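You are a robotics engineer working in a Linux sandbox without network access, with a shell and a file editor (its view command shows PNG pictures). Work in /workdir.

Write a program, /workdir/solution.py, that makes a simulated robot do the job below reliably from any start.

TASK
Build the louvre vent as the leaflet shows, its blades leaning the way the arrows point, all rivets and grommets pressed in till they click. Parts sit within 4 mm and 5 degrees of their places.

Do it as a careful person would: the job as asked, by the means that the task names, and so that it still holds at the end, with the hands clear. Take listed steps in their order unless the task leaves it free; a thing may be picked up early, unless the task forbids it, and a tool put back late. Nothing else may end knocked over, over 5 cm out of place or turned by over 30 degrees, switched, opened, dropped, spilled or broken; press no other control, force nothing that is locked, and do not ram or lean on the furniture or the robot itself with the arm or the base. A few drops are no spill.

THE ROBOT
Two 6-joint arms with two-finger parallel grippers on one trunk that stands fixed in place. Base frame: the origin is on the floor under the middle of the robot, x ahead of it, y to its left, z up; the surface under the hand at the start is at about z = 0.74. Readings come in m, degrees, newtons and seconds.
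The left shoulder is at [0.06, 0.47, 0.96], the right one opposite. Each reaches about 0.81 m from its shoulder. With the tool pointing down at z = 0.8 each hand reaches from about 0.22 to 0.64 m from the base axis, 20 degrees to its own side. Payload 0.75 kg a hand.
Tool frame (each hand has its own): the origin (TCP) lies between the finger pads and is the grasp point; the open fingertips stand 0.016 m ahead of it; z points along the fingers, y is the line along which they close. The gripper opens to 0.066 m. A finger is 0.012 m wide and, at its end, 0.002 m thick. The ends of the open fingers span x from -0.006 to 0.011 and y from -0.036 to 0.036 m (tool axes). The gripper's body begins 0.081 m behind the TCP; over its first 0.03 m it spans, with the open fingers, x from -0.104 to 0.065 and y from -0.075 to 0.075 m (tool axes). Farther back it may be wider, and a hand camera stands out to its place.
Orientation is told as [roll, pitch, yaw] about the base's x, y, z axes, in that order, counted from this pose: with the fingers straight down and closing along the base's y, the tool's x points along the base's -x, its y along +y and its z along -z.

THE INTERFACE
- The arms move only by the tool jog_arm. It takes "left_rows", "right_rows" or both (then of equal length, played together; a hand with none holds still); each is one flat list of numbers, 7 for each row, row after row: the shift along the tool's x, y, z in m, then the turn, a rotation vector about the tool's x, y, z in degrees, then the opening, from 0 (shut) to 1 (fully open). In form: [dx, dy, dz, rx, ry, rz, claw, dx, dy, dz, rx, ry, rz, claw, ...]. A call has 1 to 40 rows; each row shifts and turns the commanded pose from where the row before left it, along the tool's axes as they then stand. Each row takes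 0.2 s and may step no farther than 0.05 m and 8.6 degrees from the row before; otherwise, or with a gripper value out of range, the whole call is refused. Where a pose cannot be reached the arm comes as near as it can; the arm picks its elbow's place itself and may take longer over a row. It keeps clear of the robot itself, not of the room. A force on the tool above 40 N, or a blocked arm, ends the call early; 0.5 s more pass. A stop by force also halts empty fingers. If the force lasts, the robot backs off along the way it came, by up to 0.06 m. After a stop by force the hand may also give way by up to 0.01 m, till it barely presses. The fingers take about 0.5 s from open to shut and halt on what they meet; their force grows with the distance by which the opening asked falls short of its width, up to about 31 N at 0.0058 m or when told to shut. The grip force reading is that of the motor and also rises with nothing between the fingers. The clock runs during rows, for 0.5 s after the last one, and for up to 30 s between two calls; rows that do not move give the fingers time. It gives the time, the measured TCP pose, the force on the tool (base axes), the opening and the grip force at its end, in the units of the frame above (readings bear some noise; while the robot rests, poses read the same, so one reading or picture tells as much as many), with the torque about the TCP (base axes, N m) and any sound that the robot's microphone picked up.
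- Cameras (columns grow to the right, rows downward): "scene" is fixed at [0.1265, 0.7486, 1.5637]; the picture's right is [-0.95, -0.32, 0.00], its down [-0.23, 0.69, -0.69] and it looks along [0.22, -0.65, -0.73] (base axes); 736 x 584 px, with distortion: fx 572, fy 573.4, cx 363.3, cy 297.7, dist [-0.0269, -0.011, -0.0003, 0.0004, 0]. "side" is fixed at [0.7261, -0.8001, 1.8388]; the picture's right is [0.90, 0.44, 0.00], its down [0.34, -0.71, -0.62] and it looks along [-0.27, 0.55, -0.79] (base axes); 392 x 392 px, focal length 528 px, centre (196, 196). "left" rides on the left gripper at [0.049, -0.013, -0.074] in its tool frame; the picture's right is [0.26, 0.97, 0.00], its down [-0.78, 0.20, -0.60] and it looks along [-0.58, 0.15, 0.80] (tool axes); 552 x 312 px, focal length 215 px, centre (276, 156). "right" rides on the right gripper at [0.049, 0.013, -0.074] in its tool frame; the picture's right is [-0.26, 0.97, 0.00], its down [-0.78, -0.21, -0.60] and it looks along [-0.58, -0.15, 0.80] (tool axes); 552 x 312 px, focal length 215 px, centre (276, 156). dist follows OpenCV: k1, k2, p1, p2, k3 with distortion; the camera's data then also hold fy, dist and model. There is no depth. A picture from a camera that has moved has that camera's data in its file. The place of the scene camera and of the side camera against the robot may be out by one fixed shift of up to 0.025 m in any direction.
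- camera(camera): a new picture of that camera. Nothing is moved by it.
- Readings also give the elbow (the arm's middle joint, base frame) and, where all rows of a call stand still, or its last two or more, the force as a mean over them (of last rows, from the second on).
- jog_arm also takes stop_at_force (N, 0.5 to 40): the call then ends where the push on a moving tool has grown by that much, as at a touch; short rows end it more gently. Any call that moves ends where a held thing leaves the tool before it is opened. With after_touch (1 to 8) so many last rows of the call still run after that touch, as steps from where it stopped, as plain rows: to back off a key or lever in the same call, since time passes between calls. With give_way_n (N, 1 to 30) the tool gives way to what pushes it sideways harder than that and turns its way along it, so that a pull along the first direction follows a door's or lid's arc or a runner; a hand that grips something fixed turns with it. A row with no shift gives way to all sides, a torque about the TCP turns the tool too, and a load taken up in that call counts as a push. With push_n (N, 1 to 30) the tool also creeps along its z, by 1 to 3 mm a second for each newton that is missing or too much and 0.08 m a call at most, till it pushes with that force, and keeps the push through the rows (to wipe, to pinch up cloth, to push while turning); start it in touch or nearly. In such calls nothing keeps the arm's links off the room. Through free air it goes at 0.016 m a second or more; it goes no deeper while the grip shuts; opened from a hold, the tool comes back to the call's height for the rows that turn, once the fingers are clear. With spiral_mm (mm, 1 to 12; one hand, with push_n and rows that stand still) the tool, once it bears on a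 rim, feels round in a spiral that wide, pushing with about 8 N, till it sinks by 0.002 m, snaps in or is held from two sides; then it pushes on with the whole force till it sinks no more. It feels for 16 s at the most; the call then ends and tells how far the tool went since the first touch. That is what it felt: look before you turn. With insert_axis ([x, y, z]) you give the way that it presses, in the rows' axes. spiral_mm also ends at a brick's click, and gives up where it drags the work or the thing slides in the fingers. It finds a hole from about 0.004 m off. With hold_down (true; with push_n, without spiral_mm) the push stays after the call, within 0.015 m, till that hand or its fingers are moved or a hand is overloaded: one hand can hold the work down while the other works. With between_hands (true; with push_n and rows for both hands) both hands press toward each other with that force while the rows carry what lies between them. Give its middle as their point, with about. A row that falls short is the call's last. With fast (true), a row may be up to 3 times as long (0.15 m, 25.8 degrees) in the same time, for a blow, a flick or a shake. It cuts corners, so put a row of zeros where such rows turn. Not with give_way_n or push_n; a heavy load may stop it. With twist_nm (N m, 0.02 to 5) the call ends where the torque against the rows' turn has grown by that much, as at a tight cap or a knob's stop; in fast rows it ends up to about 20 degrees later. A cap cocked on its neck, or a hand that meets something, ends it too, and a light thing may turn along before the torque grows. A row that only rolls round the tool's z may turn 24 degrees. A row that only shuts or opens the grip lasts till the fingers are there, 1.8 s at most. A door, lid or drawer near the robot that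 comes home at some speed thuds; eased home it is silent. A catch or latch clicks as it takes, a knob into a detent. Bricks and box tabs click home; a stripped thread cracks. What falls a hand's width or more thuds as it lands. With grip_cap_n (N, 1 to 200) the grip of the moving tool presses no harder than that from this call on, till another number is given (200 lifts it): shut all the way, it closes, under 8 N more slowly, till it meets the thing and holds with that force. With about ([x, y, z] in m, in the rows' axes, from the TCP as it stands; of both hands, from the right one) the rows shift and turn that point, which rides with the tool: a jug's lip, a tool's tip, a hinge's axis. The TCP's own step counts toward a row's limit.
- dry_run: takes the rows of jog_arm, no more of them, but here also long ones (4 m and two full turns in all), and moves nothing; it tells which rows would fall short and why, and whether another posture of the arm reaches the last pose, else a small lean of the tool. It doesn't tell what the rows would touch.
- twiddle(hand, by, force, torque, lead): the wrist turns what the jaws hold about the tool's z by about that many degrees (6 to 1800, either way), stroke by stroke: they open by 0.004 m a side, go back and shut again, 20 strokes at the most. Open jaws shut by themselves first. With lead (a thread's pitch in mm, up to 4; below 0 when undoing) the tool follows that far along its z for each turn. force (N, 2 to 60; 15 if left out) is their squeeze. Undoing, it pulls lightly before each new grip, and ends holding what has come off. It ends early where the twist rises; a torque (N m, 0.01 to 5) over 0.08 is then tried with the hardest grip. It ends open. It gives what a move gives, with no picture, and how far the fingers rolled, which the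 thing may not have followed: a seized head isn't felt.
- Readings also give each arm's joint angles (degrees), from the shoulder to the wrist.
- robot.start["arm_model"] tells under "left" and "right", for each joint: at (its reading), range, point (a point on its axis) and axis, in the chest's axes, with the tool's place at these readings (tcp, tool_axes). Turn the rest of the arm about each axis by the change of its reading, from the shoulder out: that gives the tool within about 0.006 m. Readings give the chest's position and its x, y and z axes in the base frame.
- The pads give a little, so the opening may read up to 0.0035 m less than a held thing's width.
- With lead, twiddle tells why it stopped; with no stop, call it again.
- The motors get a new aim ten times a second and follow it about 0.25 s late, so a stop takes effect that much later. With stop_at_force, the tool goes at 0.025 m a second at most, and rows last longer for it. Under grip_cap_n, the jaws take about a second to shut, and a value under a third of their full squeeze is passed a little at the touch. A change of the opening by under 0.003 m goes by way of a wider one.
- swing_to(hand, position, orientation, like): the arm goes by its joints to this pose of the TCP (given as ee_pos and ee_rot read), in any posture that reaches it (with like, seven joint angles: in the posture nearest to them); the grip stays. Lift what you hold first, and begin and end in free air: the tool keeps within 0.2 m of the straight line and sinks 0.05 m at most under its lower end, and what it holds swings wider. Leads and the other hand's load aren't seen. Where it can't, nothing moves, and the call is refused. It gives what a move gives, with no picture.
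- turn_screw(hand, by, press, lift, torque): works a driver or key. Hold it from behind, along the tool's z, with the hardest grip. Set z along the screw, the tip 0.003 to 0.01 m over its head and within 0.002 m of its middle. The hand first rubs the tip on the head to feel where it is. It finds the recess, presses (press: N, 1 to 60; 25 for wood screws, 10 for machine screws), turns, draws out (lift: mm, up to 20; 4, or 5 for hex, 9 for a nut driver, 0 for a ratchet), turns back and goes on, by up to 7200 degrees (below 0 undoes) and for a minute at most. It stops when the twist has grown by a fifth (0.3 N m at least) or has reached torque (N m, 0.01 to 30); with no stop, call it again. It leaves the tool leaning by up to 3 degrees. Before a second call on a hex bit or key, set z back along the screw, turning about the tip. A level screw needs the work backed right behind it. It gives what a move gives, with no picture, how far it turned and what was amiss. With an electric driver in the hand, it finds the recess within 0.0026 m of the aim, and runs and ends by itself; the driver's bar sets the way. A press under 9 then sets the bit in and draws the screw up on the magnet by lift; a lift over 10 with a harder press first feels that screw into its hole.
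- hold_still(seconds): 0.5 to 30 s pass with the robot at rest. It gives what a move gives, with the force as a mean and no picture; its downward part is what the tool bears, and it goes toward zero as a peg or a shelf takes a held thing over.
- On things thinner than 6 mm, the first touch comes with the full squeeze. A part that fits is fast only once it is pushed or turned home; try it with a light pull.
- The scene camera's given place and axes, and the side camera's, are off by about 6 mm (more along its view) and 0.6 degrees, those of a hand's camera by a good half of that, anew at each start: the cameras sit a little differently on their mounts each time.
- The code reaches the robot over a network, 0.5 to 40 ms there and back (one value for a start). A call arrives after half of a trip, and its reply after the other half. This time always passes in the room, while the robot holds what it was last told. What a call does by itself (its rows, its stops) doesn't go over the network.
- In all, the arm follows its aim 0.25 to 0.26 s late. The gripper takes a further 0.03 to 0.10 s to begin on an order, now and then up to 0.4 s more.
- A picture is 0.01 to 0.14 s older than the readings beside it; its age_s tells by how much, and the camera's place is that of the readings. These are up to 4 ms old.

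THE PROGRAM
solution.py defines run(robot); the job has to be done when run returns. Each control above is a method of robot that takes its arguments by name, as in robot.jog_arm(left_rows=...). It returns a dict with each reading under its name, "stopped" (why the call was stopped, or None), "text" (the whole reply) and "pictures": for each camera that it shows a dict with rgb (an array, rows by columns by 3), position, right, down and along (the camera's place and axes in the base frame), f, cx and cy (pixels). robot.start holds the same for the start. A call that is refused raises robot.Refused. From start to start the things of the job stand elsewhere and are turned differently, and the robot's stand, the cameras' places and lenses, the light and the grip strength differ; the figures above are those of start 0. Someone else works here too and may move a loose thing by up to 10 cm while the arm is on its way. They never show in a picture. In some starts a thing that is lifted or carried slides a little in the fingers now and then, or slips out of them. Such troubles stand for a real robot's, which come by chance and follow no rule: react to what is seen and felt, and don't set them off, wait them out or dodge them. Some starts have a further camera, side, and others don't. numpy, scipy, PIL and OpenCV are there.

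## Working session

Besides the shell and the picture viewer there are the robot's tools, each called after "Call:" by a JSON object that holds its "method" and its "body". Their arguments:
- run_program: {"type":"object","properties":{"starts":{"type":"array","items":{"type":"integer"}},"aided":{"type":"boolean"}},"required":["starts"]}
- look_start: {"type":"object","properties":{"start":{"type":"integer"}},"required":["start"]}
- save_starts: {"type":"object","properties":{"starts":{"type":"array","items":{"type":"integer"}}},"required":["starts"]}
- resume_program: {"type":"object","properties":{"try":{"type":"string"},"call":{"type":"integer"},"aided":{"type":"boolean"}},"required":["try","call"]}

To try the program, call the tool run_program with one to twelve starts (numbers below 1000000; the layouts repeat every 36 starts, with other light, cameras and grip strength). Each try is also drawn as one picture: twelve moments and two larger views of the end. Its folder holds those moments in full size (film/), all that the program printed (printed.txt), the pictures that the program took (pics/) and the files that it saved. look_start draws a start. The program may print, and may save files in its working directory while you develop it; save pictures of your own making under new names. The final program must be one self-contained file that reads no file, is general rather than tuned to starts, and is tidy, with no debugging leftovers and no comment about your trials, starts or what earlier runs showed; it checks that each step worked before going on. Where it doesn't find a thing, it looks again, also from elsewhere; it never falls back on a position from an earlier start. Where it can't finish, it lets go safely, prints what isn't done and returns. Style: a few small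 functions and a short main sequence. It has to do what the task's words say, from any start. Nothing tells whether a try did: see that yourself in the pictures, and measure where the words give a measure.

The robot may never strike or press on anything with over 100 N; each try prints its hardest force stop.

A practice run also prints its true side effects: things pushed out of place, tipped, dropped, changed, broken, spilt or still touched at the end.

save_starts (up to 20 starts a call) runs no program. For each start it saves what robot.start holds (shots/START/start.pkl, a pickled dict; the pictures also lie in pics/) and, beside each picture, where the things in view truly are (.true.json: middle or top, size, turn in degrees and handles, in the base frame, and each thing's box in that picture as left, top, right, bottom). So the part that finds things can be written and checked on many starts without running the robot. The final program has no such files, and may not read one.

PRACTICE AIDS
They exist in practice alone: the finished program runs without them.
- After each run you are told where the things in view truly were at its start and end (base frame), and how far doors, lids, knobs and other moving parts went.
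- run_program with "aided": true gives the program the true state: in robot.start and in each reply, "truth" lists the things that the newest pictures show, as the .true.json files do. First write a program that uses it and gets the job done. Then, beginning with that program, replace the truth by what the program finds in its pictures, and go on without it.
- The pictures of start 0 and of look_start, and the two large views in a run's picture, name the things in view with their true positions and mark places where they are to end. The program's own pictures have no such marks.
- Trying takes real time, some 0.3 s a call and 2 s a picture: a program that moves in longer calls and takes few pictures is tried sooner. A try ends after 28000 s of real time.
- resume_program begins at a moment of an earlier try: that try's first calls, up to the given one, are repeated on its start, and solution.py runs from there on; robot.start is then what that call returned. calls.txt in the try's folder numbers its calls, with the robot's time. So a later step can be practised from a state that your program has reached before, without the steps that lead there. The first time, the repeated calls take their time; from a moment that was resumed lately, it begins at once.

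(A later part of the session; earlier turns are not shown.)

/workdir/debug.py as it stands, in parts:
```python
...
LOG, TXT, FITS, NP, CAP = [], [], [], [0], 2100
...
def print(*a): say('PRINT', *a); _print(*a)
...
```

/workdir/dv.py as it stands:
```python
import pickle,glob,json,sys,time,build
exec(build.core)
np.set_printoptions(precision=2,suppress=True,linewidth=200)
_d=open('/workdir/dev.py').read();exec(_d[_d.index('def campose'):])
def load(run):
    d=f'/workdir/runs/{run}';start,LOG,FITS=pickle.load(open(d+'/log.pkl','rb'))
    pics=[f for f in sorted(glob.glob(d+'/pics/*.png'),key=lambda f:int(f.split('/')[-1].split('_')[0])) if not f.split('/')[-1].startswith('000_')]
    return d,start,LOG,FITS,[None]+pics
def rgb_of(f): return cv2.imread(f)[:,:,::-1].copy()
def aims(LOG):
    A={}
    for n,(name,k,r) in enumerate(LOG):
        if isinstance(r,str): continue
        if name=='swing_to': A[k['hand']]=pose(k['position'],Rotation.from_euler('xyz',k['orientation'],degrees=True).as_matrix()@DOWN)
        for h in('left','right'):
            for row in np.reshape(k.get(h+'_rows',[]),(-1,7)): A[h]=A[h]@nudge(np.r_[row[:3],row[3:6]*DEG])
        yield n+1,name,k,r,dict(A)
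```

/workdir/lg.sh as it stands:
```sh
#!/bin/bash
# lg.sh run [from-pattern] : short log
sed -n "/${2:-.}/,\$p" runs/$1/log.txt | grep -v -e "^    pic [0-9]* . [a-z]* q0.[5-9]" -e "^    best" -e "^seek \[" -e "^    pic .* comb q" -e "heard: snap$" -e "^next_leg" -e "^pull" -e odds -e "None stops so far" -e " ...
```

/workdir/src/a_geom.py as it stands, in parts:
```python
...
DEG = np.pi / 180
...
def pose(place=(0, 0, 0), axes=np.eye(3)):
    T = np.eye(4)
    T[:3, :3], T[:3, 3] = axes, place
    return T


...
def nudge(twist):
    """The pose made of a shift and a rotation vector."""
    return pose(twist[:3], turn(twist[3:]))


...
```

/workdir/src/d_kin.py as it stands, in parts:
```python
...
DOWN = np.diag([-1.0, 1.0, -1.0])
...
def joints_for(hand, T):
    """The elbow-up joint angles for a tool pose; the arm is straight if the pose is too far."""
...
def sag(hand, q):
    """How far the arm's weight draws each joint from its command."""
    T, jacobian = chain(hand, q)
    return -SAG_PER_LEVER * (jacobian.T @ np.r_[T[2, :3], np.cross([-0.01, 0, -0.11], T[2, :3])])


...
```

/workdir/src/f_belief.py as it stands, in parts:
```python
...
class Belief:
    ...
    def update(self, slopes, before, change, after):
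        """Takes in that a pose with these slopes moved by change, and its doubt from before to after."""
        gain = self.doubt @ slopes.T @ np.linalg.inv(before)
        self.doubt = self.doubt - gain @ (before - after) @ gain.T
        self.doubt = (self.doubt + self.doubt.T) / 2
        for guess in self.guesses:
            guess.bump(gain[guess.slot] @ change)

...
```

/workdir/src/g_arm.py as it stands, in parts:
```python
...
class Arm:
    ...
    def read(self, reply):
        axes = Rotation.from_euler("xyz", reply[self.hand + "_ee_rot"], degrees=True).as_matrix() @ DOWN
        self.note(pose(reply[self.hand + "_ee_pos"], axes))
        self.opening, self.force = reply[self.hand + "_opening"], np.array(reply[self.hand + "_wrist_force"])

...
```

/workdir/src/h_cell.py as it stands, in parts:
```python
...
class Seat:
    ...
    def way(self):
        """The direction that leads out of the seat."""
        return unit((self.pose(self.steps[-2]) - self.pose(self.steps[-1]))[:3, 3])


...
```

```bash
cd /workdir && cat > jq.py <<'EOF'
# jq.py run a b : per call, joint change, and (last strong aim + sag) - reading, in degrees
exec(open('dv.py').read())
np.set_printoptions(precision=2,suppress=True,linewidth=200,sign=' ',floatmode='fixed')
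run,a,b=sys.argv[1],int(sys.argv[2]),int(sys.argv[3]);d,start,LOG,FITS,pics=load(run);A={};Q={}
for n,(name,k,r) in enumerate(LOG,1):
    if isinstance(r,str) or name=='camera': continue
    if name=='swing_to': A[k['hand']]=pose(k['position'],Rotation.from_euler('xyz',k['orientation'],degrees=True).as_matrix()@DOWN)
    for h in('left','right'):
        P=[]
        for row in np.reshape(k.get(h+'_rows',[]),(-1,7)): A[h]=A[h]@nudge(np.r_[row[:3],row[3:6]*DEG]);P.append(A[h])
        q=joints_for(h,pose(r[h+'_ee_pos'],Rotation.from_euler('xyz',r[h+'_ee_rot'],degrees=True).as_matrix()@DOWN))
        if P and a<=n<=b:
            lead=lambda T:(joints_for(h,T)+sag(h,q)-q)/DEG
            print(n,h[0],len(P),'dq',(q-Q[h])/DEG,'lead',lead(P[-2]),'rest',lead(P[-1])[1:3],'F',np.round(r[h+'_wrist_force']).astype(int))
        Q[h]=q
EOF
python3 jq.py 016_start41 195 226 | cut -c1-200; python3 jq.py 016_start41 307 327 | cut -c1-200
```

```text
196 r 4 dq [-0.01 -0.06  0.80  0.05 -0.48  0.14] lead [-0.17 -1.31  0.18 -0.64 -0.07  0.45] rest [-0.35 -0.29] F [-1 -1  0]
197 r 4 dq [-0.02 -0.09 -0.75 -0.96  0.41  0.97] lead [-0.19 -1.30  0.01  0.28  0.14 -0.41] rest [-0.31  0.39] F [-2 -4  0]
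198 r 7 dq [ 0.63  3.31 -2.79  1.28 -0.77 -1.03] lead [ 0.13  1.01 -0.17  0.09 -0.32 -0.52] rest [ 0.00  0.15] F [-1 -3  0]
199 r 4 dq [-0.01  0.24  0.05  0.36 -0.15 -0.64] lead [ 0.01  0.90  0.13 -0.19 -0.18 -0.06] rest [-0.19  0.16] F [ 0  1 -1]
200 r 3 dq [ 0.04  0.01 -0.13 -0.67  0.21  0.73] lead [-0.05 -0.20  0.29  0.39 -0.15 -0.50] rest [-0.20  0.29] F [-3 -3  1]
201 r 6 dq [ 0.10 -2.06  0.34 -2.05  0.71  2.66] lead [-0.12 -1.62  0.72 -0.52  0.27  0.56] rest [-0.53  0.37] F [ 0  0 -1]
202 r 28 dq [-44.49  -7.24  14.36  -0.04  19.11 -23.47] lead [ 0.03  0.85 -0.29 -0.18 -0.44 -0.33] rest [-0.34  0.10] F [-2 -1 -1]
204 r 5 dq [-0.08  2.82 -0.59  2.16 -0.64 -3.38] lead [-0.28  0.96 -0.27 -0.14  0.05 -0.27] rest [-0.20  0.11] F [-3 -1  0]
206 r 4 dq [-0.04  0.30  0.32  0.96  0.44 -1.03] lead [-0.40  0.99  0.11 -0.49  0.40  0.19] rest [-0.19 -0.27] F [-3  0  0]
207 r 4 dq [-0.20  0.09 -0.20  0.02  0.13  0.24] lead [-0.27  0.35 -0.43 -0.65  0.33  0.53] rest [-0.29 -0.14] F [-3 -1  1]
208 r 3 dq [-0.01  0.79 -0.76  0.31 -0.09 -0.84] lead [-0.04  1.14 -0.01 -0.38 -0.36 -0.05] rest [ 1.14 -0.01] F [-10  -4   8]
209 r 3 dq [-0.01  0.03 -0.02  0.15 -0.00  0.00] lead [-0.00  1.37  0.82 -0.94 -0.41  0.50] rest [ 1.37  0.82] F [  1   1  10]
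210 r 2 dq [ 0.01 -1.12  1.04 -0.81  0.17  1.00] lead [ 0.05 -1.19 -0.11 -0.35  0.24  0.39] rest [-1.19 -0.11] F [ 6  2 -4]
212 r 4 dq [ 0.05  0.01  0.02 -0.07 -0.09  0.06] lead [ 0.10  1.20 -0.81 -0.26 -0.13  0.14] rest [ 0.03 -0.49] F [-2 -1 -1]
213 r 4 dq [ 0.14  0.34 -0.32  0.34 -0.07 -0.03] lead [ 0.03  1.02 -0.69 -0.66  0.34  0.51] rest [-0.23 -0.27] F [-3 -1  1]
214 r 4 dq [-0.02  0.05 -0.88 -0.38  0.18  0.40] lead [-0.34 -1.54  0.12 -0.34  0.26  0.15] rest [-0.31  0.59] F [ 3  1 -1]
215 r 4 dq [ 0.04 -0.24  0.66  0.13 -0.53 -0.25] lead [-0.42 -1.39  0.39 -0.38  0.29 -0.19] rest [-0.12  0.04] F [ 4  1 -1]
216 r 4 dq [-0.11  0.01  0.56  0.10  0.27 -0.23] lead [-0.34  1.13 -0.09 -0.60  0.49  0.31] rest [-0.12 -0.49] F [-2  0  0]
217 r 4 dq [-0.02  0.11 -0.37 -0.02  0.07  0.26] lead [-0.15  1.06 -0.48 -0.62  0.49  0.33] rest [-0.21 -0.21] F [-4 -1  0]
218 r 3 dq [ 0.04  0.80 -0.61  0.74  0.00 -1.08] lead [-0.13  1.29 -0.17 -0.49 -0.19 -0.04] rest [ 1.29 -0.17] F [-9 -4  8]
219 r 3 dq [-0.01  0.02  0.03  0.22 -0.06  0.10] lead [-0.20  1.53  0.55 -1.36 -0.19  0.38] rest [ 1.53  0.55] F [ 1 -1  9]
220 r 2 dq [ 0.00 -1.23  0.42 -1.05  0.18  1.08] lead [-0.25 -1.08  0.25 -0.53  0.39  0.20] rest [-1.08  0.25] F [ 8  2 -5]
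221 r 4 dq [ 0.01  0.08  0.28 -0.16  0.09 -0.06] lead [-0.42  1.24 -0.07 -0.50  0.40  0.10] rest [-0.02 -0.37] F [ 2  1  0]
223 r 4 dq [-0.06  0.54 -0.09  0.43  0.10 -0.30] lead [-0.41  1.02 -0.63 -0.38  0.02 -0.12] rest [-0.28 -0.41] F [-4 -1  0]
224 r 4 dq [-0.06 -0.10 -0.33 -0.27 -0.15  0.13] lead [-0.36 -1.49 -0.41 -0.46 -0.01  0.29] rest [-0.23 -0.11] F [-2 -1 -1]
225 r 4 dq [-0.03  0.81 -0.59  0.51  0.20 -0.62] lead [-0.12  1.29  0.01 -0.16 -0.50 -0.51] rest [ 1.29  0.01] F [-6 -2  7]
226 r 3 dq [-0.02  0.03  0.10  0.37 -0.08 -0.55] lead [-0.03  1.52  0.55 -1.13 -0.47  0.04] rest [ 1.52  0.55] F [ 2 -1  9]
308 r 5 dq [ 0.32  1.59 -0.01  1.70 -0.91 -1.73] lead [ 0.10  0.42  1.41  0.60 -0.46 -1.00] rest [-0.58  1.11] F [ 1  0 -1]
309 r 4 dq [-0.01 -0.02  0.04  0.07 -0.21 -0.13] lead [-0.16 -1.53  1.55  0.63 -0.27 -1.01] rest [-0.61  1.16] F [ 0  1  0]
310 r 4 dq [ 0.02 -0.09  1.07  1.24  0.04 -1.55] lead [-0.22 -1.58  0.68 -0.56  0.26  0.45] rest [-0.59  0.18] F [-2 -1  0]
312 r 4 dq [-0.10  0.03 -0.24 -0.39 -0.17  0.44] lead [-0.13 -1.59  0.93  0.18 -0.25 -0.50] rest [-0.57  0.48] F [-1 -2  0]
313 r 4 dq [ 0.10 -0.03  0.04  0.32  0.10 -0.33] lead [ 0.06 -1.59  0.97 -0.37  0.23 -0.21] rest [-0.55  0.48] F [-1  0  0]
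314 r 4 dq [ 0.02 -0.03  0.28 -0.17  0.02  0.14] lead [-0.23 -1.00  0.75 -0.31 -0.07  0.18] rest [-0.53  0.23] F [-2 -2  0]
315 r 4 dq [-0.02 -0.01 -0.24 -0.45 -0.12  0.56] lead [-0.26 -0.39 -0.06  0.11 -0.02 -0.59] rest [-0.52  0.42] F [-1 -1  0]
316 r 4 dq [-0.02  0.77 -0.39  1.40 -0.39 -1.69] lead [-0.18  1.01  0.04  0.34 -0.03 -0.78] rest [ 1.01  0.04] F [-3 -5  2]
317 r 3 dq [-0.02  0.52  0.35  0.67  0.22 -1.25] lead [-0.19  0.84  0.81 -0.87  0.27  0.45] rest [ 0.84  0.81] F [ 2  3  6]
318 r 3 dq [ 0.01  0.57 -0.85  0.76 -0.18 -0.34] lead [-0.18  0.90  0.24 -0.16 -0.21 -0.35] rest [ 0.90  0.24] F [-2 -6  4]
319 r 3 dq [-0.02  0.03  0.05  0.31 -0.04 -0.21] lead [-0.17  1.21  1.31 -1.01  0.16  0.13] rest [ 1.21  1.31] F [ 2  3  8]
320 r 2 dq [-0.08 -0.33  0.24 -1.45  0.51  1.41] lead [-0.11 -1.84  1.16 -0.24  0.04  0.05] rest [-1.84  1.16] F [ 4  7 -3]
321 r 3 dq [-0.01 -1.31  0.69 -1.28  0.10  1.69] lead [ 0.07 -1.76  0.78 -0.22  0.23 -0.12] rest [-1.76  0.78] F [ 3  6 -4]
322 r 4 dq [ 0.18 -0.10  0.03  0.05 -0.14 -0.30] lead [-0.03 -1.77  0.02 -0.39  0.42 -0.17] rest [-0.72  0.31] F [ 0  1 -1]
324 r 4 dq [-0.01 -0.01 -0.24 -0.83  0.04  0.89] lead [-0.23 -1.85  0.99  0.36 -0.30 -0.85] rest [-0.75  0.52] F [-2 -5 -1]
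325 r 4 dq [-0.01  0.83 -0.82  1.24 -0.47 -1.64] lead [-0.13  0.77  0.56  0.59 -0.11 -0.85] rest [ 0.77  0.56] F [-2 -4  3]
326 r 3 dq [-0.04  0.31  0.61 -0.11  0.27 -0.52] lead [-0.10  0.80  1.16  0.14  0.23 -0.35] rest [ 0.80  1.16] F [ 0  1  4]
327 r 3 dq [-0.01  0.72 -0.96  1.50 -0.25 -1.11] lead [-0.04  0.71  0.60  0.14 -0.28 -0.37] rest [ 0.71  0.60] F [-2 -4  4]
```

```bash
cd /workdir && for s in 37 45 48 51 52 53 59 60 68 69 106; do echo "== $s"; awk '/^next_move/{if(n)printf "%s:%d(%ds) ", n, c, t-t0; n=substr($6,1,2) substr($7,1,1); t0=t=substr($5,2)+0; c=0} /lined/{c++; t=substr($4,2)+0} /^sits|^TROUBLE/{for(i=1;i<=NF;i++) if($i ~ /^t[0-9]+\]/) t=substr($i,2)+0} END{printf "%s:%d\n", n, c}' runs/016_start$s/log.txt; done; grep -h "^    pic" runs/016_start41/log.txt | sed -n '/pic 6[0-9] /p' | head -40
```

```text
== 37
ril:0(0s) ril:1(35s) ril:0(0s) ril:1(29s) ril:0(0s) ril:1(29s) ril:0(0s) ril:2(38s) grl:1(61s) grr:1(34s) grl:1(53s) grr:1(57s) grl:3(60s) grl:1(49s) scr:1(39s) scl:1(80s) cor:1(63s) col:1(75s) blr:4(171s) blr:1(109s) blr:1(62s) blr:2(92s) blr:2(86s) blr:13(294s) frl:1(84s) ril:1(70s) ril:1(44s) ril:2(58s) ril:3
== 45
ril:0(0s) ril:1(34s) ril:0(0s) ril:1(33s) ril:0(0s) ril:1(33s) ril:0(0s) ril:1(65s) ril:1(39s) grr:1(49s) grl:1(43s) grr:1(49s) grl:1(44s) grl:1(44s) scr:1(71s) cor:1(59s) col:1(74s) blr:1(71s) blr:1(69s) blr:1(71s) blr:1(69s) blr:1(69s) blr:2(89s) frl:1(79s) rir:1(54s) ril:1(52s) ril:2(58s) ril:1
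== 48
ril:0(0s) ril:1(46s) ril:0(0s) ril:1(32s) ril:0(0s) ril:1(31s) ril:0(0s) ril:1(33s) grl:1(38s) grr:1(54s) grl:1(51s) grr:1(42s) grl:1(53s) grl:1(46s) scr:5(74s) scl:2(91s) cor:1(57s) col:1(74s) blr:1(66s) blr:1(63s) blr:1(62s) blr:1(64s) blr:1(70s) blr:1(64s) frl:1(46s) frl:1(42s) frl:1(27s) frl:1(27s) frl:1(25s) frl:1(33s) frl:1(25s) frl:1(25s) frl:1(25s) frl:1(29s) frl:1(31s) frl:1(28s) frl:1(28s) frl:1(30s) frl:1(27s) frl:1(31s) frl:1(24s) frl:1(24s) frl:1(25s) frl:1(28s) frl:1(32s) frl:1(30s) frl:0
== 51
ril:0(0s) ril:1(36s) ril:0(0s) ril:1(32s) ril:0(0s) ril:1(32s) ril:0(0s) ril:1(32s) grr:1(38s) grl:1(44s) grr:1(44s) grl:1(47s) grl:1(45s) scr:1(72s) cor:1(51s) col:1(66s) blr:1(67s) blr:1(64s) blr:1(65s) blr:1(66s) blr:1(68s) blr:1(71s) frl:1(71s) rir:2(61s) ril:1(48s) ril:1(49s) ril:2
== 52
ril:0(0s) ril:1(31s) ril:0(0s) ril:1(35s) ril:0(0s) ril:1(38s) ril:0(0s) ril:1(36s) grr:1(53s) grl:1(43s) grr:1(42s) grl:1(44s) grl:1(50s) scr:1(74s) cor:1(64s) col:1(75s) blr:1(69s) blr:1(68s) blr:1(65s) blr:1(67s) blr:1(68s) blr:1(74s) frl:1(72s) rir:1(47s) ril:1(48s) ril:1(46s) ril:1
== 53
ril:0(0s) ril:1(34s) ril:0(0s) ril:1(34s) ril:0(0s) ril:1(27s) ril:0(0s) ril:1(29s) grl:1(50s) grr:1(46s) grl:1(50s) grr:1(51s) grl:1(46s) grl:1(49s) scr:0(21s) scr:1(38s) scl:1(67s) cor:1(61s) col:1(68s) blr:2(78s) blr:1(62s) blr:1(61s) blr:1(70s) blr:1(70s) blr:1(65s) frl:2(103s) ril:6
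== 59
ril:0(0s) ril:1(37s) ril:0(0s) ril:1(32s) ril:0(0s) ril:2(42s) ril:0(0s) ril:1(46s) grr:1(37s) grr:1(48s) grl:1(60s) grl:1(45s) scr:1(72s) cor:1(58s) cor:1(71s) blr:1(71s) blr:1(71s) blr:1(72s) blr:1(69s) blr:2(102s) blr:2(93s) frl:1(70s) rir:1(57s) ril:2(57s) ril:2(59s) ril:2
== 60
ril:0(0s) ril:1(29s) ril:0(0s) ril:1(32s) ril:0(0s) ril:1(32s) ril:0(0s) ril:1(31s) grl:1(47s) grr:1(45s) grl:1(54s) grr:1(41s) grl:2(58s) grl:1(40s) scr:1(44s) scl:1(74s) cor:1(64s) col:1(69s) blr:1(68s) blr:1(126s) blr:1(66s) blr:2(83s) blr:1(73s) blr:1(68s) frl:1(70s) ril:1(45s) ril:1(37s) ril:1(40s) ril:1
== 68
ril:0(0s) ril:1(31s) ril:0(0s) ril:1(37s) ril:0(0s) ril:2(41s) ril:0(0s) ril:1(28s) grr:1(40s) grr:1(39s) grl:1(55s) grl:1(38s) scr:1(69s) cor:1(60s) cor:1(66s) blr:2(96s) blr:1(64s) blr:1(65s) blr:1(69s) blr:1(71s) blr:1(69s) frl:1(81s) rir:1(59s) ril:1(49s) ril:1(40s) ril:1
== 69
ril:0(0s) ril:1(34s) ril:0(0s) ril:1(33s) ril:0(0s) ril:1(33s) grl:1(43s) grr:1(45s) grl:1(47s) grr:1(55s) grl:1(50s) grl:1(55s) scr:1(46s) scl:1(70s) cor:1(60s) col:1(71s) blr:1(70s) blr:1(72s) blr:1(69s) blr:1(62s) blr:4(140s) blr:1(72s) frl:1(81s) ril:3(98s) ril:1(49s) ril:1(48s) ril:1
== 106
ril:0(0s) ril:1(63s) ril:0(0s) ril:1(35s) ril:0(0s) ril:1(37s) riN:0(0s) riN:0(0s) grr:1(50s) grr:1(40s) grl:1(50s) grl:1(43s) scr:1(82s) cor:1(60s) cor:1(67s) blr:1(71s) blr:1(69s) blr:1(73s) blr:1(72s) blr:1(66s) blr:1(75s) frl:2(96s) frl:1(65s) riN:0(0s) riN:0(0s) riN:0(0s) riN:0(0s) riN:0
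    pic 60 r all q0.71 [-0.1 -0.1 -0.3 -0.1  0.  -0. ]
    pic 60 r housing q0.70 [-0. -0.  0.  0.  0. -0.]
    pic 60 r grommet q0.58/0.58 [ 0.  -0.2  0.  -0.3 -0.  -0. ]
    pic 61 r all q0.72 [ 0.3  0.4 -0.3 -0.  -0.   0. ]
    pic 61 r housing q0.72 [ 0.1  0.   0.   0.  -0.   0. ]
    pic 61 r grommet q0.56/0.60 [ 0.  -0.1  0.1  0.1 -0.  -0. ]
    pic 62 r all q0.71 [-0.3  0.  -0.2 -0.   0.   0.1]
    pic 62 r housing q0.71 [ 0.  0. -0.  0. -0. -0.]
    pic 62 r grommet q0.58/0.57 [ 0.  -0.1 -0.  -0.1 -0.  -0. ]
    pic 63 r all q0.72 [-0.2 -0.2 -0.1 -0.   0.   0. ]
    pic 63 r housing q0.71 [-0.  0.  0.  0. -0. -0.]
    pic 63 r grommet q0.60/0.62 [-0. -0. -0. -0. -0. -0.]
    pic 64 r all q0.72 [ 0.3  0.  -0.2 -0.   0.  -0. ]
    pic 64 r housing q0.72 [ 0.1  0.   0.   0.  -0.  -0. ]
    pic 64 r grommet q0.57/0.58 [-0.  -0.1  0.1 -0.   0.  -0. ]
    pic 65 r all q0.70 [-0.8 -0.9  1.3  0.   0.1 -0.4]
    pic 65 r board q0.70 [-0.1 -0.1  0.2 -0.  -0.  -0. ]
    pic 65 r grommet q0.57/0.60 [-0.  -0.  -0.   0.1  0.  -0. ]
    pic 66 r all q0.70 [-0.1  0.2  0.5  0.  -0.1  0. ]
    pic 66 r board q0.70 [-0.1 -0.   0.2 -0.  -0.  -0. ]
    pic 66 r grommet q0.55/0.62 [-0.   0.1  0.  -0.1 -0.   0. ]
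    pic 67 r all q0.70 [-0.1 -0.2  0.8 -0.  -0.1 -0. ]
    pic 67 r board q0.70 [-0.1 -0.1  0.2 -0.  -0.  -0. ]
    pic 67 r grommet q0.57/0.62 [-0.   0.1 -0.1  0.1  0.  -0. ]
    pic 68 r all q0.70 [-0.2 -0.1  0.6 -0.  -0.  -0.1]
    pic 68 r board q0.70 [-0.1 -0.1  0.1 -0.  -0.  -0. ]
    pic 68 r grommet q0.55/0.62 [-0.  -0.   0.1 -0.2 -0.1 -0. ]
    pic 69 r all q0.70 [-0.  -0.4  0.6 -0.  -0.  -0.1]
    pic 69 r board q0.71 [-0.1 -0.1  0.1 -0.  -0.  -0. ]
    pic 69 r grommet q0.56/0.63 [-0.  0.  0. -0. -0. -0.]
```

```bash
cd /workdir && grep "next_move.*frame\|TROUBLE\|sits.*frame\|orient" runs/016_start48/log.txt | cut -c1-180 | head -14; grep "next_move.*frame" runs/016_start37/log.txt runs/016_start69/log.txt | cut -c1-190; ./lg.sh 016_start53 "next_move.*rivet.*93" | head -70; ./lg.sh 016_start53 | grep -B12 -A6 "right arm was stopped; that" | head -40
```

```text
orient -> [call 9 t24] housing -2
orient -> [call 19 t71] frame 178
next_move -> [call 783 t1403] frame left cost 107.8 lean 1>0 from [ -1.5 254.5   0.8] to [ 10. 275.   0.] final False
sits -> [call 804 t1449] True frame [-0.3  0.  -0.9  0.6  0.3 -0. ]
next_move -> [call 804 t1449] frame left cost 107.7 lean 10>10 from [ 10.  274.7  -0.9] to [ 10. 275.   0.] final False
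sits -> [call 825 t1491] True frame [-0.2 -0.2 -0.3 -0.8 -0.3 -0. ]
next_move -> [call 825 t1491] frame left cost 106.7 lean 11>10 from [  9.8 274.8  -0.3] to [ 10. 275.   0.] final False
sits -> [call 844 t1518] True frame [-0.5  0.1 -0.5 -0.8 -0.1  0.1]
next_move -> [call 844 t1518] frame left cost 106.7 lean 10>10 from [  9.5 275.1  -0.5] to [ 10. 275.   0.] final False
sits -> [call 863 t1545] True frame [-0.   0.  -1.2 -0.1 -0.2 -0.1]
next_move -> [call 863 t1545] frame left cost 106.7 lean 10>10 from [ 10.  275.   -1.2] to [ 10. 275.   0.] final False
sits -> [call 881 t1570] True frame [ 0.  -0.3 -0.2 -0.7 -0.3  0.2]
TROUBLE [call 881 t1570] bring the frame could not be brought to its place
next_move -> [call 885 t1581] frame left cost 106.7 lean 11>10 from [ 10.  274.7  -0.2] to [ 10. 275.   0.] final False
runs/016_start37/log.txt:next_move -> [call 1119 t1730] frame left cost 8.5 lean 10>10 from [  7.3 249.7   0.5] to [ 0.  0. 53.] final True
runs/016_start69/log.txt:next_move -> [call 805 t1349] frame left cost 7.7 lean 9>10 from [ 22.4 279.2   0.3] to [ 0.  0. 53.] final True
next_move [837 t1465] rivet left cost 5.7 lean 50>50 from [-150.8 189.5 14] to [93.7 -61.7 12] final True
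take_hold [846 t1490] True rivet opening 13.7 err [-0.1 0.3 0.2 -0.2 -0.1 0]
cramped [849 t1498] False [0.9 0.1 0.4 -0.1 0.1 -0.1]
 lined [855 t1507] [-0.6 -0.5 -0.5 -0.1 0.1 -0.2]
 at 8 lag 3.9 [0.9 -0.8 3.8 -0.6 -0.2 0.2] F [2 -2 2]
 at 8 lag 2.7 [-0.1 -1.3 2.6 -0.3 -0.1 0.2] F [4 -3 5]
 at 5 lag 3.8 [0.7 -1.5 3.7 -0.4 0 0] F [-7 5 2]
 at 5 lag 2.9 [1.6 -1.4 2.8 -0.4 -0.4 0] F [1 -1 9]
cramped [861 t1513] False [1.1 0 0.1 0 0.3 -0.2]
 lined [866 t1519] [0.5 0.4 -0.1 0 -0.1 0] aside [-0.4 0.4]
 at 8 lag 3.7 [0.6 0.2 3.7 -0.3 -0.4 0] F [0 0 4]
 at 8 lag 3.6 [0.7 0 3.5 -0.1 -0.2 0.4] F [-6 6 6]
cramped [869 t1522] False [0.8 -0.1 -0.1 0 1.5 -0.2]
 lined [875 t1529] [0.5 -0.8 1.3 -0.2 0 0.1] aside [0.1 -0.8]
 at 8 lag 2.5 [0.1 -0.1 2.5 -0.1 0 0] F [-5 3 3]
 at 5 lag 4.1 [0.2 -0.3 4.1 -0.1 -0.2 -0.1] F [0 1 2]
 at 5 lag 3.3 [0.8 -0.5 3.2 -0.3 -0.2 0.1] F [-3 4 8]
cramped [880 t1535] False [0.9 -0.1 -0.6 0.1 1.7 -0.3]
 lined [885 t1541] [-0.2 0.8 -0.8 0.2 0 0] aside [0.6 0.8]
 at 8 lag 2.9 [-0.1 -0.9 2.9 -0.1 -0.2 0] F [-6 4 3]
 at 8 lag 0.9 [-0.8 -0.8 0.5 -0.4 -0.1 0] F [4 -4 6]
 at 5 lag 3.6 [-0.6 -1 3.5 -0.1 -0.1 -0.2] F [-7 5 3]
 at 5 lag 3.0 [0.9 -1.1 2.9 -0.5 -0.3 0.2] F [1 -2 7]
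cramped [891 t1547] False [0.5 -0.1 -0.5 0.1 3.8 -0.3]
 lined [894 t1550] [-1.5 -0.7 -1.1 -0.2 0 0] aside [-1.2 -0.2]
 at 8 lag 3.5 [-0.1 -1.5 3.4 -0.4 -0.3 -0.2] F [2 -1 2]
 at 8 lag 3.3 [0.2 -1.5 3.3 -0.5 -0.1 0.3] F [-1 1 8]
cramped [897 t1553] False [0.3 -0.1 -1.1 0.2 5 -0.4]
 lined [900 t1556] [0.9 -1.1 0 0.1 0 -0.4] aside [1.1 -0.7]
 at 8 lag 1.8 [0.3 -1.1 1.8 -0.2 -0.2 -0.4] F [2 -2 3]
 at 5 lag 2.9 [0.1 -0.8 2.8 -0.3 0.1 0] F [2 -2 4]
 at 5 lag 2.4 [0.6 -0.9 2.4 -0.6 0 0.1] F [2 -2 9]
thumb [910 t1569] 
TROUBLE [918 t1579] put the rivet does not click
PRINT the rivet does not click; that was attempt 1
recover [918 t1579] 
 pic 318 l rivet q0.33/0.50 [0 0 0 0 0 0]
 pic 331 r frame q0.44 [0 0 0 0 0 0]
 pic 341 r frame q0.42 [0 0 0 0 0 0]
seek [1002 t1856] [[90.0, -60.0, -254.0, 1.0, 0]]
TROUBLE [1002 t1856] bring the rivet was not found
PRINT the rivet was not found; that was attempt 2
recover [1002 t1856] 
 pic 360 r frame q0.49 [0.1 0 -0.4 0 0 0]
 pic 374 r frame q0.37 [0 0 0 0 0 0]
^^^
take_hold [314 t633] True grommet opening 17.2 err [-0.3 -0.1 0 0.1 -0.1 0.2]
cramped [317 t640] False [0.9 -0.1 0.2 0.4 1.3 0.1]
 lined [321 t646] [0 -0.4 0 0 -0.1 -0.1]
 at 1 lag 2.5 [0.1 -0.2 2.5 -0.2 -0.1 -0.2] F [0 0 7]
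 !326 t650.4 None heard: pop
thumb [329 t655] 
 sitlag 0.4
sits [336 t664] True grommet [-0.1 -0.3 0.3 -0.4 -0.1 0]
next_move [336 t664] screen right cost 8.8 lean 10>10 from [42 -285.5 0] to [-186 0 46.5] final False
take_hold [343 t683] True screen opening 11.0 err [0.5 0 0.4 0 0 -0.2]
 !344 t685.4 stopped in row 6 (right hand): the held thing left the tool; the commanded pose is now the measured one stopped in row 6 (right hand): the held thing left th
TROUBLE [344 t685] pick the right arm was stopped
PRINT the right arm was stopped; that was attempt 1
recover [344 t685] 
seek [354 t722] [[46.0, -285.0, 1.0, 1.0, -180]]
next_move [354 t722] screen right cost 9.3 lean 2>0 from [45.5 -284.6 0.7] to [-186 0 46.5] final False
take_hold [360 t740] True screen opening 11.0 err [-0.4 0 -0.3 0 -0.1 0]
cramped [363 t748] False [-0.7 0.2 -0.1 0.1 -0.3 -0.2]
 lined [368 t755] [0.3 0 -1.1 0 0 0.3]
```

```bash
cd /workdir && ./lg.sh 016_start37 "next_move.*blade" | grep -v cramped | awk '/next_move/{n++} n==1||n==6' | head -130 | cut -c1-120; grep "sits.*blade\|sits.*comb" runs/016_start48/log.txt | cut -c1-100; ./lg.sh 016_start106 | grep "^seek" | head -3
```

```text
next_move [498 t916] blade right cost 3.8 lean 10>38 from [-65 -285.5 0] to [0 0 33.7] final True
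take_hold [507 t938] True blade opening 1.4 err [-0.1 0.3 -0.4 -0.1 0 0]
 lined [519 t962] [-0.2 0.1 0.4 -0.1 0 0.1]
 at 34 lag 1.5 [-0.5 2 0.3 0.4 0.2 0.6] F [0 1 2]
 at 34 lag 3.6 [-0.1 3.6 2.7 1 0.2 0.2] F [4 9 -3]
 at 34 lag 1.3 [-0.1 1.8 0.5 0.2 0.1 0.2] F [-1 3 2]
 at 31 lag 3.4 [-0.8 2.4 1.8 0.9 -0.1 0.4] F [-4 -7 1]
 at 31 lag 3.0 [-0.3 2.4 1.5 0.9 -0.3 0.5] F [-3 -1 2]
 lined [539 t979] [-0.3 0 -0.2 0.1 0.1 0.3] aside [-0.4 0.4]
 at 34 lag 0.8 [-0.5 0.7 -0.3 -0.2 0.2 0.1] F [-4 -9 0]
 at 34 lag 2.7 [0.7 3.1 1.7 0.2 0 0.3] F [4 11 -2]
 at 31 lag 2.6 [-0.5 0.1 2.6 0.1 -0.3 0] F [-4 -8 3]
 at 25 lag 5.0 [-0.6 1 5.3 -0.1 -0.5 0.6] F [-4 -8 5]
 at 25 lag 3.4 [1.6 0.4 4.3 -0.5 -0.5 0.2] F [-5 -7 4]
 lined [561 t1002] [0.8 -0.7 -0.1 0.2 -0.2 0.1] aside [0.1 -0.8]
 at 34 lag 2.0 [0.8 0.3 2.8 0 -0.4 0.2] F [-4 -5 3]
 at 34 lag 4.1 [-0.1 5.2 2.6 0.4 -0.2 0.4] F [7 12 -3]
 at 34 lag 4.1 [-1.8 5 0.8 0.2 -0.6 1.1] F [1 11 3]
 lined [577 t1019] [0.1 1.7 0.5 0.2 0 0.1] aside [0.6 0.8]
 at 34 lag 1.0 [-0.8 -0.2 -0.4 -0.1 0 0.2] F [0 1 2]
 at 34 lag 3.0 [-1.3 3 2 0.4 -0.2 0.1] F [5 13 -4]
 at 34 lag 2.7 [-1.8 3 -0.1 0.2 -0.3 0.6] F [-2 2 2]
 at 31 lag 1.9 [-0.5 2.5 0.9 0.5 -0.2 0.1] F [-3 -6 0]
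 at 25 lag 1.2 [-0.7 1.2 0 0.5 0 0.2] F [-4 -7 2]
 at 19 lag 1.1 [-0.8 1.2 0.4 0.1 0.1 0.1] F [-5 -8 2]
 at 13 lag 1.1 [-0.8 0.6 0.5 0.2 0 0.1] F [-5 -6 2]
 sitlag 4.2
 sitlag 4.9
sits [605 t1060] False blade [0.3 -0.1 4.4 -0.3 -0.8 0.2]
thumb [605 t1060] 
 sitlag 2.6
sits [614 t1087] True blade [0.1 0 2.5 0 -0.5 0.4]
next_move [840 t1436] blade right cost 4.9 lean 10>38 from [-220 -285.5 0] to [22.7 0.1 33.6] final True
take_hold [850 t1460] True blade opening 1.2 err [0.3 0.3 0.8 -0.1 0.2 0.2]
 lined [862 t1486] [-0.1 -1 -0.9 -0.2 -0.1 0]
 at 34 lag 1.3 [-0.6 0.9 -0.8 0.2 0 0.5] F [-4 -7 2]
 at 34 lag 2.5 [0.3 3.3 -1.4 0.2 0 0.3] F [6 13 -3]
 at 31 lag 3.0 [-1.1 2.8 2.2 0.6 -0.1 -0.3] F [-4 -6 1]
 at 31 lag 3.0 [-0.6 2.9 2.1 0.8 -0.4 -0.1] F [-1 3 2]
 lined [883 t1506] [-0.7 0.2 0.6 -0.2 0.1 0] aside [-0.4 0.4]
 at 34 lag 1.2 [-0.7 -0.5 -1.3 -0.2 0.2 0] F [-3 -6 1]
 at 34 lag 3.8 [-0.8 3.6 2.9 0.9 -0.1 0] F [6 13 -3]
 at 34 lag 2.7 [-1.3 3.5 1 0.4 -0.3 0.5] F [0 7 3]
 at 31 lag 3.6 [-0.5 3 2.8 1 -0.4 -0.3] F [-4 -6 2]
 at 31 lag 2.9 [-0.3 2.6 2.2 0.9 -0.3 -0.2] F [0 4 4]
 lined [907 t1530] [0.2 -0.4 0.8 0.1 -0.1 -0.1] aside [0.1 -0.8]
 at 34 lag 1.8 [-0.5 0.9 0.4 0.7 -0.1 0.4] F [1 1 2]
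 at 34 lag 6.1 [-2.2 5.2 1.4 1.9 -0.3 1.3] F [5 12 -4]
 at 34 lag 6.5 [-3.2 5.5 0 2 -0.3 2.2] F [1 8 3]
 lined [922 t1544] [0.8 0.6 -0.2 -0.1 -0.1 0] aside [0.6 0.8]
 at 34 lag 1.0 [-0.8 0.9 0.3 0.2 0 0.1] F [0 1 2]
 at 34 lag 2.9 [-1.6 3.3 1 0.7 -0.2 0.4] F [6 13 -3]
 at 34 lag 2.8 [-2.1 3 0 0.1 -0.2 0.5] F [-4 1 3]
 at 31 lag 3.8 [-0.8 2.5 2.7 0.9 -0.3 0] F [-5 -7 0]
 at 31 lag 2.8 [-0.2 2.8 2 0.9 -0.3 -0.1] F [-4 -5 2]
 at 25 lag 2.2 [-0.2 1.5 1.6 0.8 -0.1 -0.2] F [-5 -8 2]
 at 19 lag 4.6 [-1.8 1.2 3.8 0.6 -0.1 -0.3] F [-5 -7 2]
 at 19 lag 2.9 [-0.9 0.6 2.5 0 -0.1 -0.4] F [-4 -4 2]
 lined [955 t1574] [-1.1 -1.1 -0.6 -0.1 0 0.2] aside [-1.2 -0.2]
 at 35 lag 0.3 [0.2 0.4 0 0.2 -0.2 0.1] F [-5 -9 1]
 at 35 lag 3.2 [-0.2 4.2 0.7 0.4 -0.2 0.4] F [6 14 -4]
 at 35 lag 3.2 [-0.4 4.2 0.3 0.3 -0.3 0.4] F [2 8 2]
 lined [972 t1590] [1 -0.9 -1.1 -0.3 0.1 0.3] aside [1.1 -0.7]
 at 34 lag 1.8 [-1.2 2 -0.4 0.5 0.1 0.5] F [-1 -1 3]
 at 34 lag 4.6 [-2.7 4.8 1.5 0.9 -0.1 0.7] F [7 14 -3]
 at 34 lag 4.4 [-2.7 5.1 0.5 1.2 -0.3 1] F [-6 -2 3]
 lined [989 t1608] [0.4 1.9 0.7 0.2 0 -0.1] aside [-0.4 1.4]
 at 35 lag 0.8 [-0.5 0.3 -0.2 0.4 -0.2 0.2] F [-2 -2 2]
 at 34 lag 2.3 [-1.3 3.1 1.3 0.2 -0.1 0.1] F [6 14 -4]
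 at 31 lag 2.9 [1.5 -0.1 2.7 0.4 -0.2 -0.7] F [-2 -7 1]
 at 31 lag 2.8 [3.9 -0.5 0.2 -0.4 -0.6 -0.6] F [3 7 7]
 at 25 lag 3.6 [2 0.7 5.1 -0.1 -0.6 -0.1] F [-5 -9 4]
 at 25 lag 3.8 [2.7 1.6 3.9 -0.7 -1 -0.2] F [-3 -1 5]
 lined [1018 t1635] [-1 -2.5 0.7 -0.1 0 0] aside [-0.7 -1.4]
 at 35 lag 2.8 [-0.6 3.1 1.7 0.6 -0.1 0.3] F [-2 -3 1]
 at 35 lag 1.4 [-0.5 1.8 0.5 0.2 -0.1 0.2] F [2 7 4]
 at 35 lag 4.3 [-1.2 5.8 1.6 0.4 -0.3 0.3] F [6 14 -3]
 at 35 lag 4.3 [-1.6 5.5 0.2 0.3 -0.6 0.7] F [2 12 6]
 lined [1036 t1652] [1.2 0.9 0.4 -0.1 0 0] aside [1.6 0.6]
 at 33 lag 3.6 [-0.6 1.5 2 0.8 0.1 0.7] F [-1 0 1]
 at 33 lag 1.7 [-0.5 0.2 0.3 0.7 0.1 0.4] F [0 2 2]
 at 33 lag 4.2 [-1.6 4.2 2.1 0.9 0 0.5] F [7 15 -4]
 at 33 lag 4.0 [-1.7 4.1 1.9 0.8 -0.2 0.5] F [-2 2 2]
 lined [1055 t1669] [-1.6 0.7 1.3 0.1 0.1 -0.1] aside [-1.7 0.7]
 at 35 lag 1.9 [-0.1 1.1 1.5 0.4 -0.2 0.1] F [-1 0 1]
 at 35 lag 3.2 [-0.3 4.2 2 0.7 -0.4 0.4] F [4 7 -4]
 at 35 lag 3.0 [-0.2 3.9 1.1 0.3 -0.4 0.3] F [0 5 5]
 lined [1071 t1684] [0.8 -0.9 0 0.1 0 0.2] aside [0.8 -1.7]
 at 34 lag 1.7 [-0.3 0.6 1.5 -0.1 -0.1 0.4] F [-4 -7 4]
 at 34 lag 2.2 [0.3 2.1 2.4 0.2 -0.3 0.2] F [6 10 -1]
 at 31 lag 2.7 [1.8 0 2.9 -0.1 -0.6 -0.5] F [-4 -9 3]
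 at 25 lag 4.2 [1.7 0.7 4.8 -0.8 -0.5 -0.4] F [-6 -8 5]
 at 25 lag 5.2 [3 -1.7 3 -2.5 -0.6 -1.5] F [-4 -5 6]
 lined [1094 t1707] [0.3 1.9 0 0.3 0.1 -0.2] aside [0.6 1.9]
 at 34 lag 0.6 [0 -0.5 -0.7 -0.2 0 -0.4] F [-3 -7 2]
 lined [1097 t1708] [1.1 1.4 -9.8 -0.2 0 -0.4] aside [0.6 -2.1]
 at 34 lag 2.9 [-1.2 3.2 1.5 0.7 -0.3 0.1] F [6 13 -4]
 at 34 lag 2.3 [-1.3 2.9 0.8 0.3 -0.3 0.1] F [-3 -1 2]
 at 31 lag 2.7 [0.5 2.1 2 0.8 -0.2 -0.4] F [-2 -4 2]
 at 25 lag 2.5 [0.1 1 1.9 1 -0.1 -0.2] F [-3 -6 2]
 at 19 lag 2.6 [1.8 1.6 0.8 1.2 -0.2 0] F [0 1 1]
 at 13 lag 2.2 [0.4 1.3 1.7 0.1 0.1 -0.8] F [-4 -6 2]
 sitlag 3.8
sits [1119 t1730] True blade [0 -0.3 3.4 -0.3 -0.3 -0.5]
sits -> [call 497 t940] True comb [-0.8 -0.2  0.7  0.1 -0.  -0. ]
sits -> [call 538 t1014] True comb [ 0.4 -0.7  0.8 -0.2  0.1  0.3]
sits -> [call 581 t1080] True blade [ 0.5 -0.4 -0.8  0.1  0.1 -0.3]
sits -> [call 621 t1143] True blade [ 0.3 -0.3 -0.2  0.   0.2 -0.1]
sits -> [call 661 t1205] True blade [ 0.1 -0.4  3.   0.3 -0.2 -0.2]
sits -> [call 701 t1269] True blade [ 0.4 -0.3 -0.1  0.2  0.  -0.3]
sits -> [call 744 t1339] True blade [-0.   0.   0.7 -0.1 -0.2 -0.2]
sits -> [call 783 t1403] True blade [-0.  -0.1  0.7 -0.   0.2 -0.2]
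seek [17 t54] [[10.0, 296.0, -0.0, 1.0, -3]]
seek [60 t244] [[-223.0, 470.0, -5.0, -0.0, 149], [-206.0, 134.0, 12.0, 1.0, 0], [-109.0, 435.0, 0.0, 1.0, 0], [171.0, -5.0, -1.0, -0.4, -25]]
seek [171 t447] [[-150.0, 355.0, 14.0, 1.0, 15], [-150.0, 300.0, 14.0, 1.0, 15], [-150.0, 189.0, 14.0, 1.0, -30], [228.0, -6.0, -1.0, -0.4, -25]]
```

```bash
cd /workdir && export OMP_NUM_THREADS=1 OPENBLAS_NUM_THREADS=1; cat > fr.py <<'EOF'
# collects end leads of free moves
exec(open('dv.py').read())
R=[]
for d in sorted(glob.glob('runs/01[456]_*')):
    start,LOG,FITS=pickle.load(open(d+'/log.pkl','rb'));A={};Q={};ok={'left':False,'right':False}
    for n,(name,k,r) in enumerate(LOG,1):
        if isinstance(r,str) or name=='camera': continue
        if name=='swing_to': A[k['hand']]=pose(k['position'],Rotation.from_euler('xyz',k['orientation'],degrees=True).as_matrix()@DOWN);ok[k['hand']]=True
        for h in('left','right'):
            P=[]
            for row in np.reshape(k.get(h+'_rows',[]),(-1,7)): A[h]=A[h]@nudge(np.r_[row[:3],row[3:6]*DEG]);P.append(A[h])
            q=joints_for(h,pose(r[h+'_ee_pos'],Rotation.from_euler('xyz',r[h+'_ee_rot'],degrees=True).as_matrix()@DOWN))
            if P and (r['stopped'] or 'short by' in r['text']): ok[h]=False
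            if len(P)>3 and ok[h] and np.abs(P[-1]-P[-2]).max()>1e-4 and np.abs(P[-3]-P[-2]).max()<1e-9 and np.abs(r[h+'_wrist_force']).max()<9:
                c=joints_for(h,P[-2]);R.append((d[5:],h,n,len(P),q/DEG,(q-Q[h])/DEG,(c-q)/DEG,sag(h,q)/DEG,(c-joints_for(h,P[-1]))/DEG,r[h+'_opening']))
            Q[h]=q
pickle.dump(R,open('tmp/fr.pkl','wb'));print(len(R))
EOF
python3 fr.py; cat > fr2.py <<'EOF'
import pickle,numpy as np
np.set_printoptions(precision=2,suppress=True,linewidth=200)
R=pickle.load(open('tmp/fr.pkl','rb'))
key=np.array([r[0]+r[1] for r in R]);rows=np.array([r[3] for r in R]);q,dq,lead,sag,way=[np.array([r[i] for r in R]) for i in(4,5,6,7,8)]
for j in (0,1,2,3,4,5):
    m=(np.abs(dq[:,j])>.15)&(np.sign(dq[:,j])==np.sign(way[:,j]))&(np.abs(way[:,j])>.04)&(np.abs(dq[:,j])<4)
    print('joint',j,m.sum())
    g=np.abs(sag[:,j]) if j in(1,2,3,4) else np.abs(sag[:,1])
    e=np.quantile(g[m],np.linspace(0,1,7))
    for a,b in zip(e,e[1:]):
        o=[]
        for s in(1,-1):
            k=m&(g>=a)&(g<=b)&(np.sign(dq[:,j])==s);x=(lead+sag)[k,j];o+=[x.mean(),x.std()]
        print(f'  load {a:.2f}-{b:.2f}  + {o[0]:.2f}±{o[1]:.2f}  - {o[2]:.2f}±{o[3]:.2f}  fric {(o[0]-o[2])/2:.2f} mid {(o[0]+o[2])/2:.2f}')
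EOF
python3 fr2.py
```

```text
12156
joint 0 2430
  load 0.49-0.77  + 0.12±0.32  - -0.24±0.25  fric 0.18 mid -0.06
  load 0.77-0.97  + 0.12±0.22  - -0.25±0.20  fric 0.18 mid -0.07
  load 0.97-1.16  + 0.17±0.17  - -0.17±0.16  fric 0.17 mid 0.00
  load 1.16-1.34  + 0.14±0.16  - -0.17±0.13  fric 0.15 mid -0.02
  load 1.34-1.47  + 0.15±0.16  - -0.13±0.16  fric 0.14 mid 0.01
  load 1.47-1.67  + 0.13±0.15  - -0.15±0.16  fric 0.14 mid -0.01
joint 1 5822
  load 0.49-0.93  + 0.85±0.29  - -1.02±0.34  fric 0.94 mid -0.08
  load 0.93-1.13  + 0.92±0.26  - -1.19±0.28  fric 1.06 mid -0.13
  load 1.13-1.29  + 0.95±0.22  - -1.35±0.27  fric 1.15 mid -0.20
  load 1.29-1.40  + 1.04±0.26  - -1.40±0.30  fric 1.22 mid -0.18
  load 1.40-1.51  + 1.07±0.29  - -1.44±0.33  fric 1.25 mid -0.18
  load 1.51-1.67  + 1.13±0.33  - -1.53±0.36  fric 1.33 mid -0.20
joint 2 7208
  load 0.12-0.28  + 0.41±0.28  - -0.33±0.27  fric 0.37 mid 0.04
  load 0.28-0.33  + 0.40±0.28  - -0.37±0.26  fric 0.39 mid 0.02
  load 0.33-0.37  + 0.43±0.36  - -0.32±0.32  fric 0.37 mid 0.06
  load 0.37-0.42  + 0.49±0.45  - -0.32±0.40  fric 0.41 mid 0.08
  load 0.42-0.44  + 0.48±0.49  - -0.31±0.49  fric 0.40 mid 0.08
  load 0.44-0.51  + 0.47±0.55  - -0.29±0.54  fric 0.38 mid 0.09
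joint 3 5747
  load 0.00-0.03  + 0.04±0.24  - -0.07±0.25  fric 0.06 mid -0.01
  load 0.03-0.08  + 0.08±0.27  - -0.04±0.22  fric 0.06 mid 0.02
  load 0.08-0.10  + 0.19±0.32  - -0.09±0.29  fric 0.14 mid 0.05
  load 0.10-0.15  + 0.10±0.27  - -0.12±0.30  fric 0.11 mid -0.01
  load 0.15-0.23  + 0.14±0.34  - -0.11±0.36  fric 0.12 mid 0.02
  load 0.23-0.50  + 0.15±0.28  - -0.09±0.29  fric 0.12 mid 0.03
joint 4 6542
  load 0.00-0.02  + 0.25±0.32  - -0.27±0.33  fric 0.26 mid -0.01
  load 0.02-0.03  + 0.22±0.34  - -0.23±0.38  fric 0.23 mid -0.00
  load 0.03-0.04  + 0.22±0.32  - -0.26±0.36  fric 0.24 mid -0.02
  load 0.04-0.05  + 0.19±0.30  - -0.25±0.31  fric 0.22 mid -0.03
  load 0.05-0.07  + 0.17±0.26  - -0.24±0.35  fric 0.21 mid -0.03
  load 0.07-0.16  + 0.17±0.32  - -0.22±0.34  fric 0.19 mid -0.02
joint 5 6447
  load 0.49-0.85  + 0.28±0.46  - -0.34±0.53  fric 0.31 mid -0.03
  load 0.85-1.08  + 0.19±0.40  - -0.16±0.38  fric 0.17 mid 0.02
  load 1.08-1.26  + 0.16±0.34  - -0.19±0.35  fric 0.17 mid -0.01
  load 1.26-1.39  + 0.21±0.33  - -0.17±0.30  fric 0.19 mid 0.02
  load 1.39-1.51  + 0.16±0.31  - -0.14±0.28  fric 0.15 mid 0.01
  load 1.51-1.67  + 0.13±0.32  - -0.19±0.32  fric 0.16 mid -0.03
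```

```bash
cd /workdir && export OMP_NUM_THREADS=1 OPENBLAS_NUM_THREADS=1; cat > fr3.py <<'EOF'
exec(open('fr2.py').read().split('for j in')[0])
keys=sorted(set(key));side=np.array([1 if r[1]=='right' else -1 for r in R])
def reg(j,F,label,per=()):
    m=(np.abs(dq[:,j])>.15)&(np.sign(dq[:,j])==np.sign(way[:,j]))&(np.abs(way[:,j])>.04)&(np.abs(dq[:,j])<4)
    y=(lead+sag)[m,j];A=np.array(list(F.values())).T[m]
    for f in per: A=np.c_[A,np.array([(key==k)*f for k in keys]).T[m]]
    lam=np.r_[np.zeros(len(F)),np.ones(A.shape[1]-len(F))]+1e-9;w=np.ones(len(y))
    for _ in range(5):
        c=np.linalg.solve((A.T*w)@A+np.diag(lam),(A.T*w)@y);r=y-A@c;w=1/(1+(r/.4)**2)
    print(j,label,f'rms {r.std():.3f} mad {1.48*np.median(np.abs(r)):.3f}',' '.join(f'{k}={v:.2f}' for k,v in zip(F,c)),'per',[c[len(F)+i*len(keys):len(F)+(i+1)*len(keys)].std().round(2) for i in range(len(per))])
    return m,r,c
one=np.ones(len(R));S=np.sign(dq)
for j in(1,2):
    s=S[:,j];g=np.abs(sag[:,j])
    F=dict(one=one,s=s);reg(j,F,'base')
    F.update(g=g,sg=s*g);reg(j,F,'load');reg(j,F,'load+per',(one,s))
    F.update(o=np.sign(way[:,3-j])*(np.abs(dq[:,3-j])>.1),sv=s*np.minimum(np.abs(dq[:,j]),2),el=q[:,2]/90-1,sh=q[:,1]/45-1,g1=np.abs(sag[:,3-j]),side=side,w=q[:,0]/90,r=np.sin(q[:,3]*np.pi/180),p=q[:,4]/60-1);m,r,c=reg(j,F,'more',(one,s))
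    reg(j,F,'more+',(one,s,q[:,2]/90-1,q[:,1]/45-1))
    # ripple?
    for k in ['016_start41right','016_start37right']:
        mm=key[m]==k;x=q[m][mm][:,j];best=[]
        for per in np.r_[np.arange(2,20,.1),np.arange(20,120,2)]:
            for nm,f in(('bias',1),('fric',s[m][mm])):
                A=np.c_[np.sin(2*np.pi*x/per)*f,np.cos(2*np.pi*x/per)*f];cc=np.linalg.lstsq(A,r[mm],rcond=None)[0];best.append((round((r[mm]-A@cc).std()/r[mm].std(),2),round(per,1),nm))
        print('  ',k,mm.sum(),r[mm].std().round(2),[tuple(map(str,b)) for b in sorted(best)[:2]])
EOF
python3 fr3.py
```

```text
1 base rms 0.329 mad 0.310 one=-0.15 s=1.15 per []
1 load rms 0.297 mad 0.273 one=0.02 s=0.53 g=-0.14 sg=0.51 per []
1 load+per rms 0.230 mad 0.201 one=0.02 s=0.55 g=-0.15 sg=0.49 per [np.float64(0.17), np.float64(0.05)]
1 more rms 0.228 mad 0.197 one=0.01 s=0.56 g=-0.84 sg=0.48 o=-0.01 sv=0.01 el=0.37 sh=0.36 g1=2.65 side=0.03 w=-0.01 r=0.03 p=0.08 per [np.float64(0.16), np.float64(0.05)]
1 more+ rms 0.210 mad 0.187 one=-0.19 s=0.53 g=-0.52 sg=0.50 o=-0.00 sv=0.01 el=0.33 sh=0.21 g1=1.98 side=0.04 w=-0.01 r=0.03 p=0.05 per [np.float64(0.16), np.float64(0.05), np.float64(0.17), np.float64(0.12)]
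   016_start41right 47 0.19 [('0.81', '3.1', 'bias'), ('0.84', '3.3', 'bias')]
   016_start37right 104 0.15 [('0.95', '5.0', 'bias'), ('0.95', '18.2', 'bias')]
2 base rms 0.406 mad 0.354 one=0.04 s=0.38 per []
2 load rms 0.405 mad 0.351 one=-0.05 s=0.38 g=0.27 sg=0.02 per []
2 load+per rms 0.332 mad 0.276 one=-0.07 s=0.39 g=0.34 sg=-0.06 per [np.float64(0.21), np.float64(0.05)]
2 more rms 0.327 mad 0.271 one=0.22 s=0.44 g=2.40 sg=0.00 o=-0.01 sv=-0.09 el=0.52 sh=0.66 g1=-0.76 side=-0.04 w=0.11 r=-0.01 p=0.00 per [np.float64(0.2), np.float64(0.05)]
2 more+ rms 0.309 mad 0.254 one=0.54 s=0.44 g=3.72 sg=-0.03 o=-0.01 sv=-0.08 el=0.76 sh=1.05 g1=-1.31 side=-0.05 w=0.08 r=-0.03 p=0.09 per [np.float64(0.22), np.float64(0.05), np.float64(0.2), np.float64(0.15)]
   016_start41right 56 0.28 [('0.89', '4.9', 'bias'), ('0.89', '48.0', 'bias')]
   016_start37right 122 0.25 [('0.95', '4.2', 'bias'), ('0.95', '36.0', 'bias')]
```

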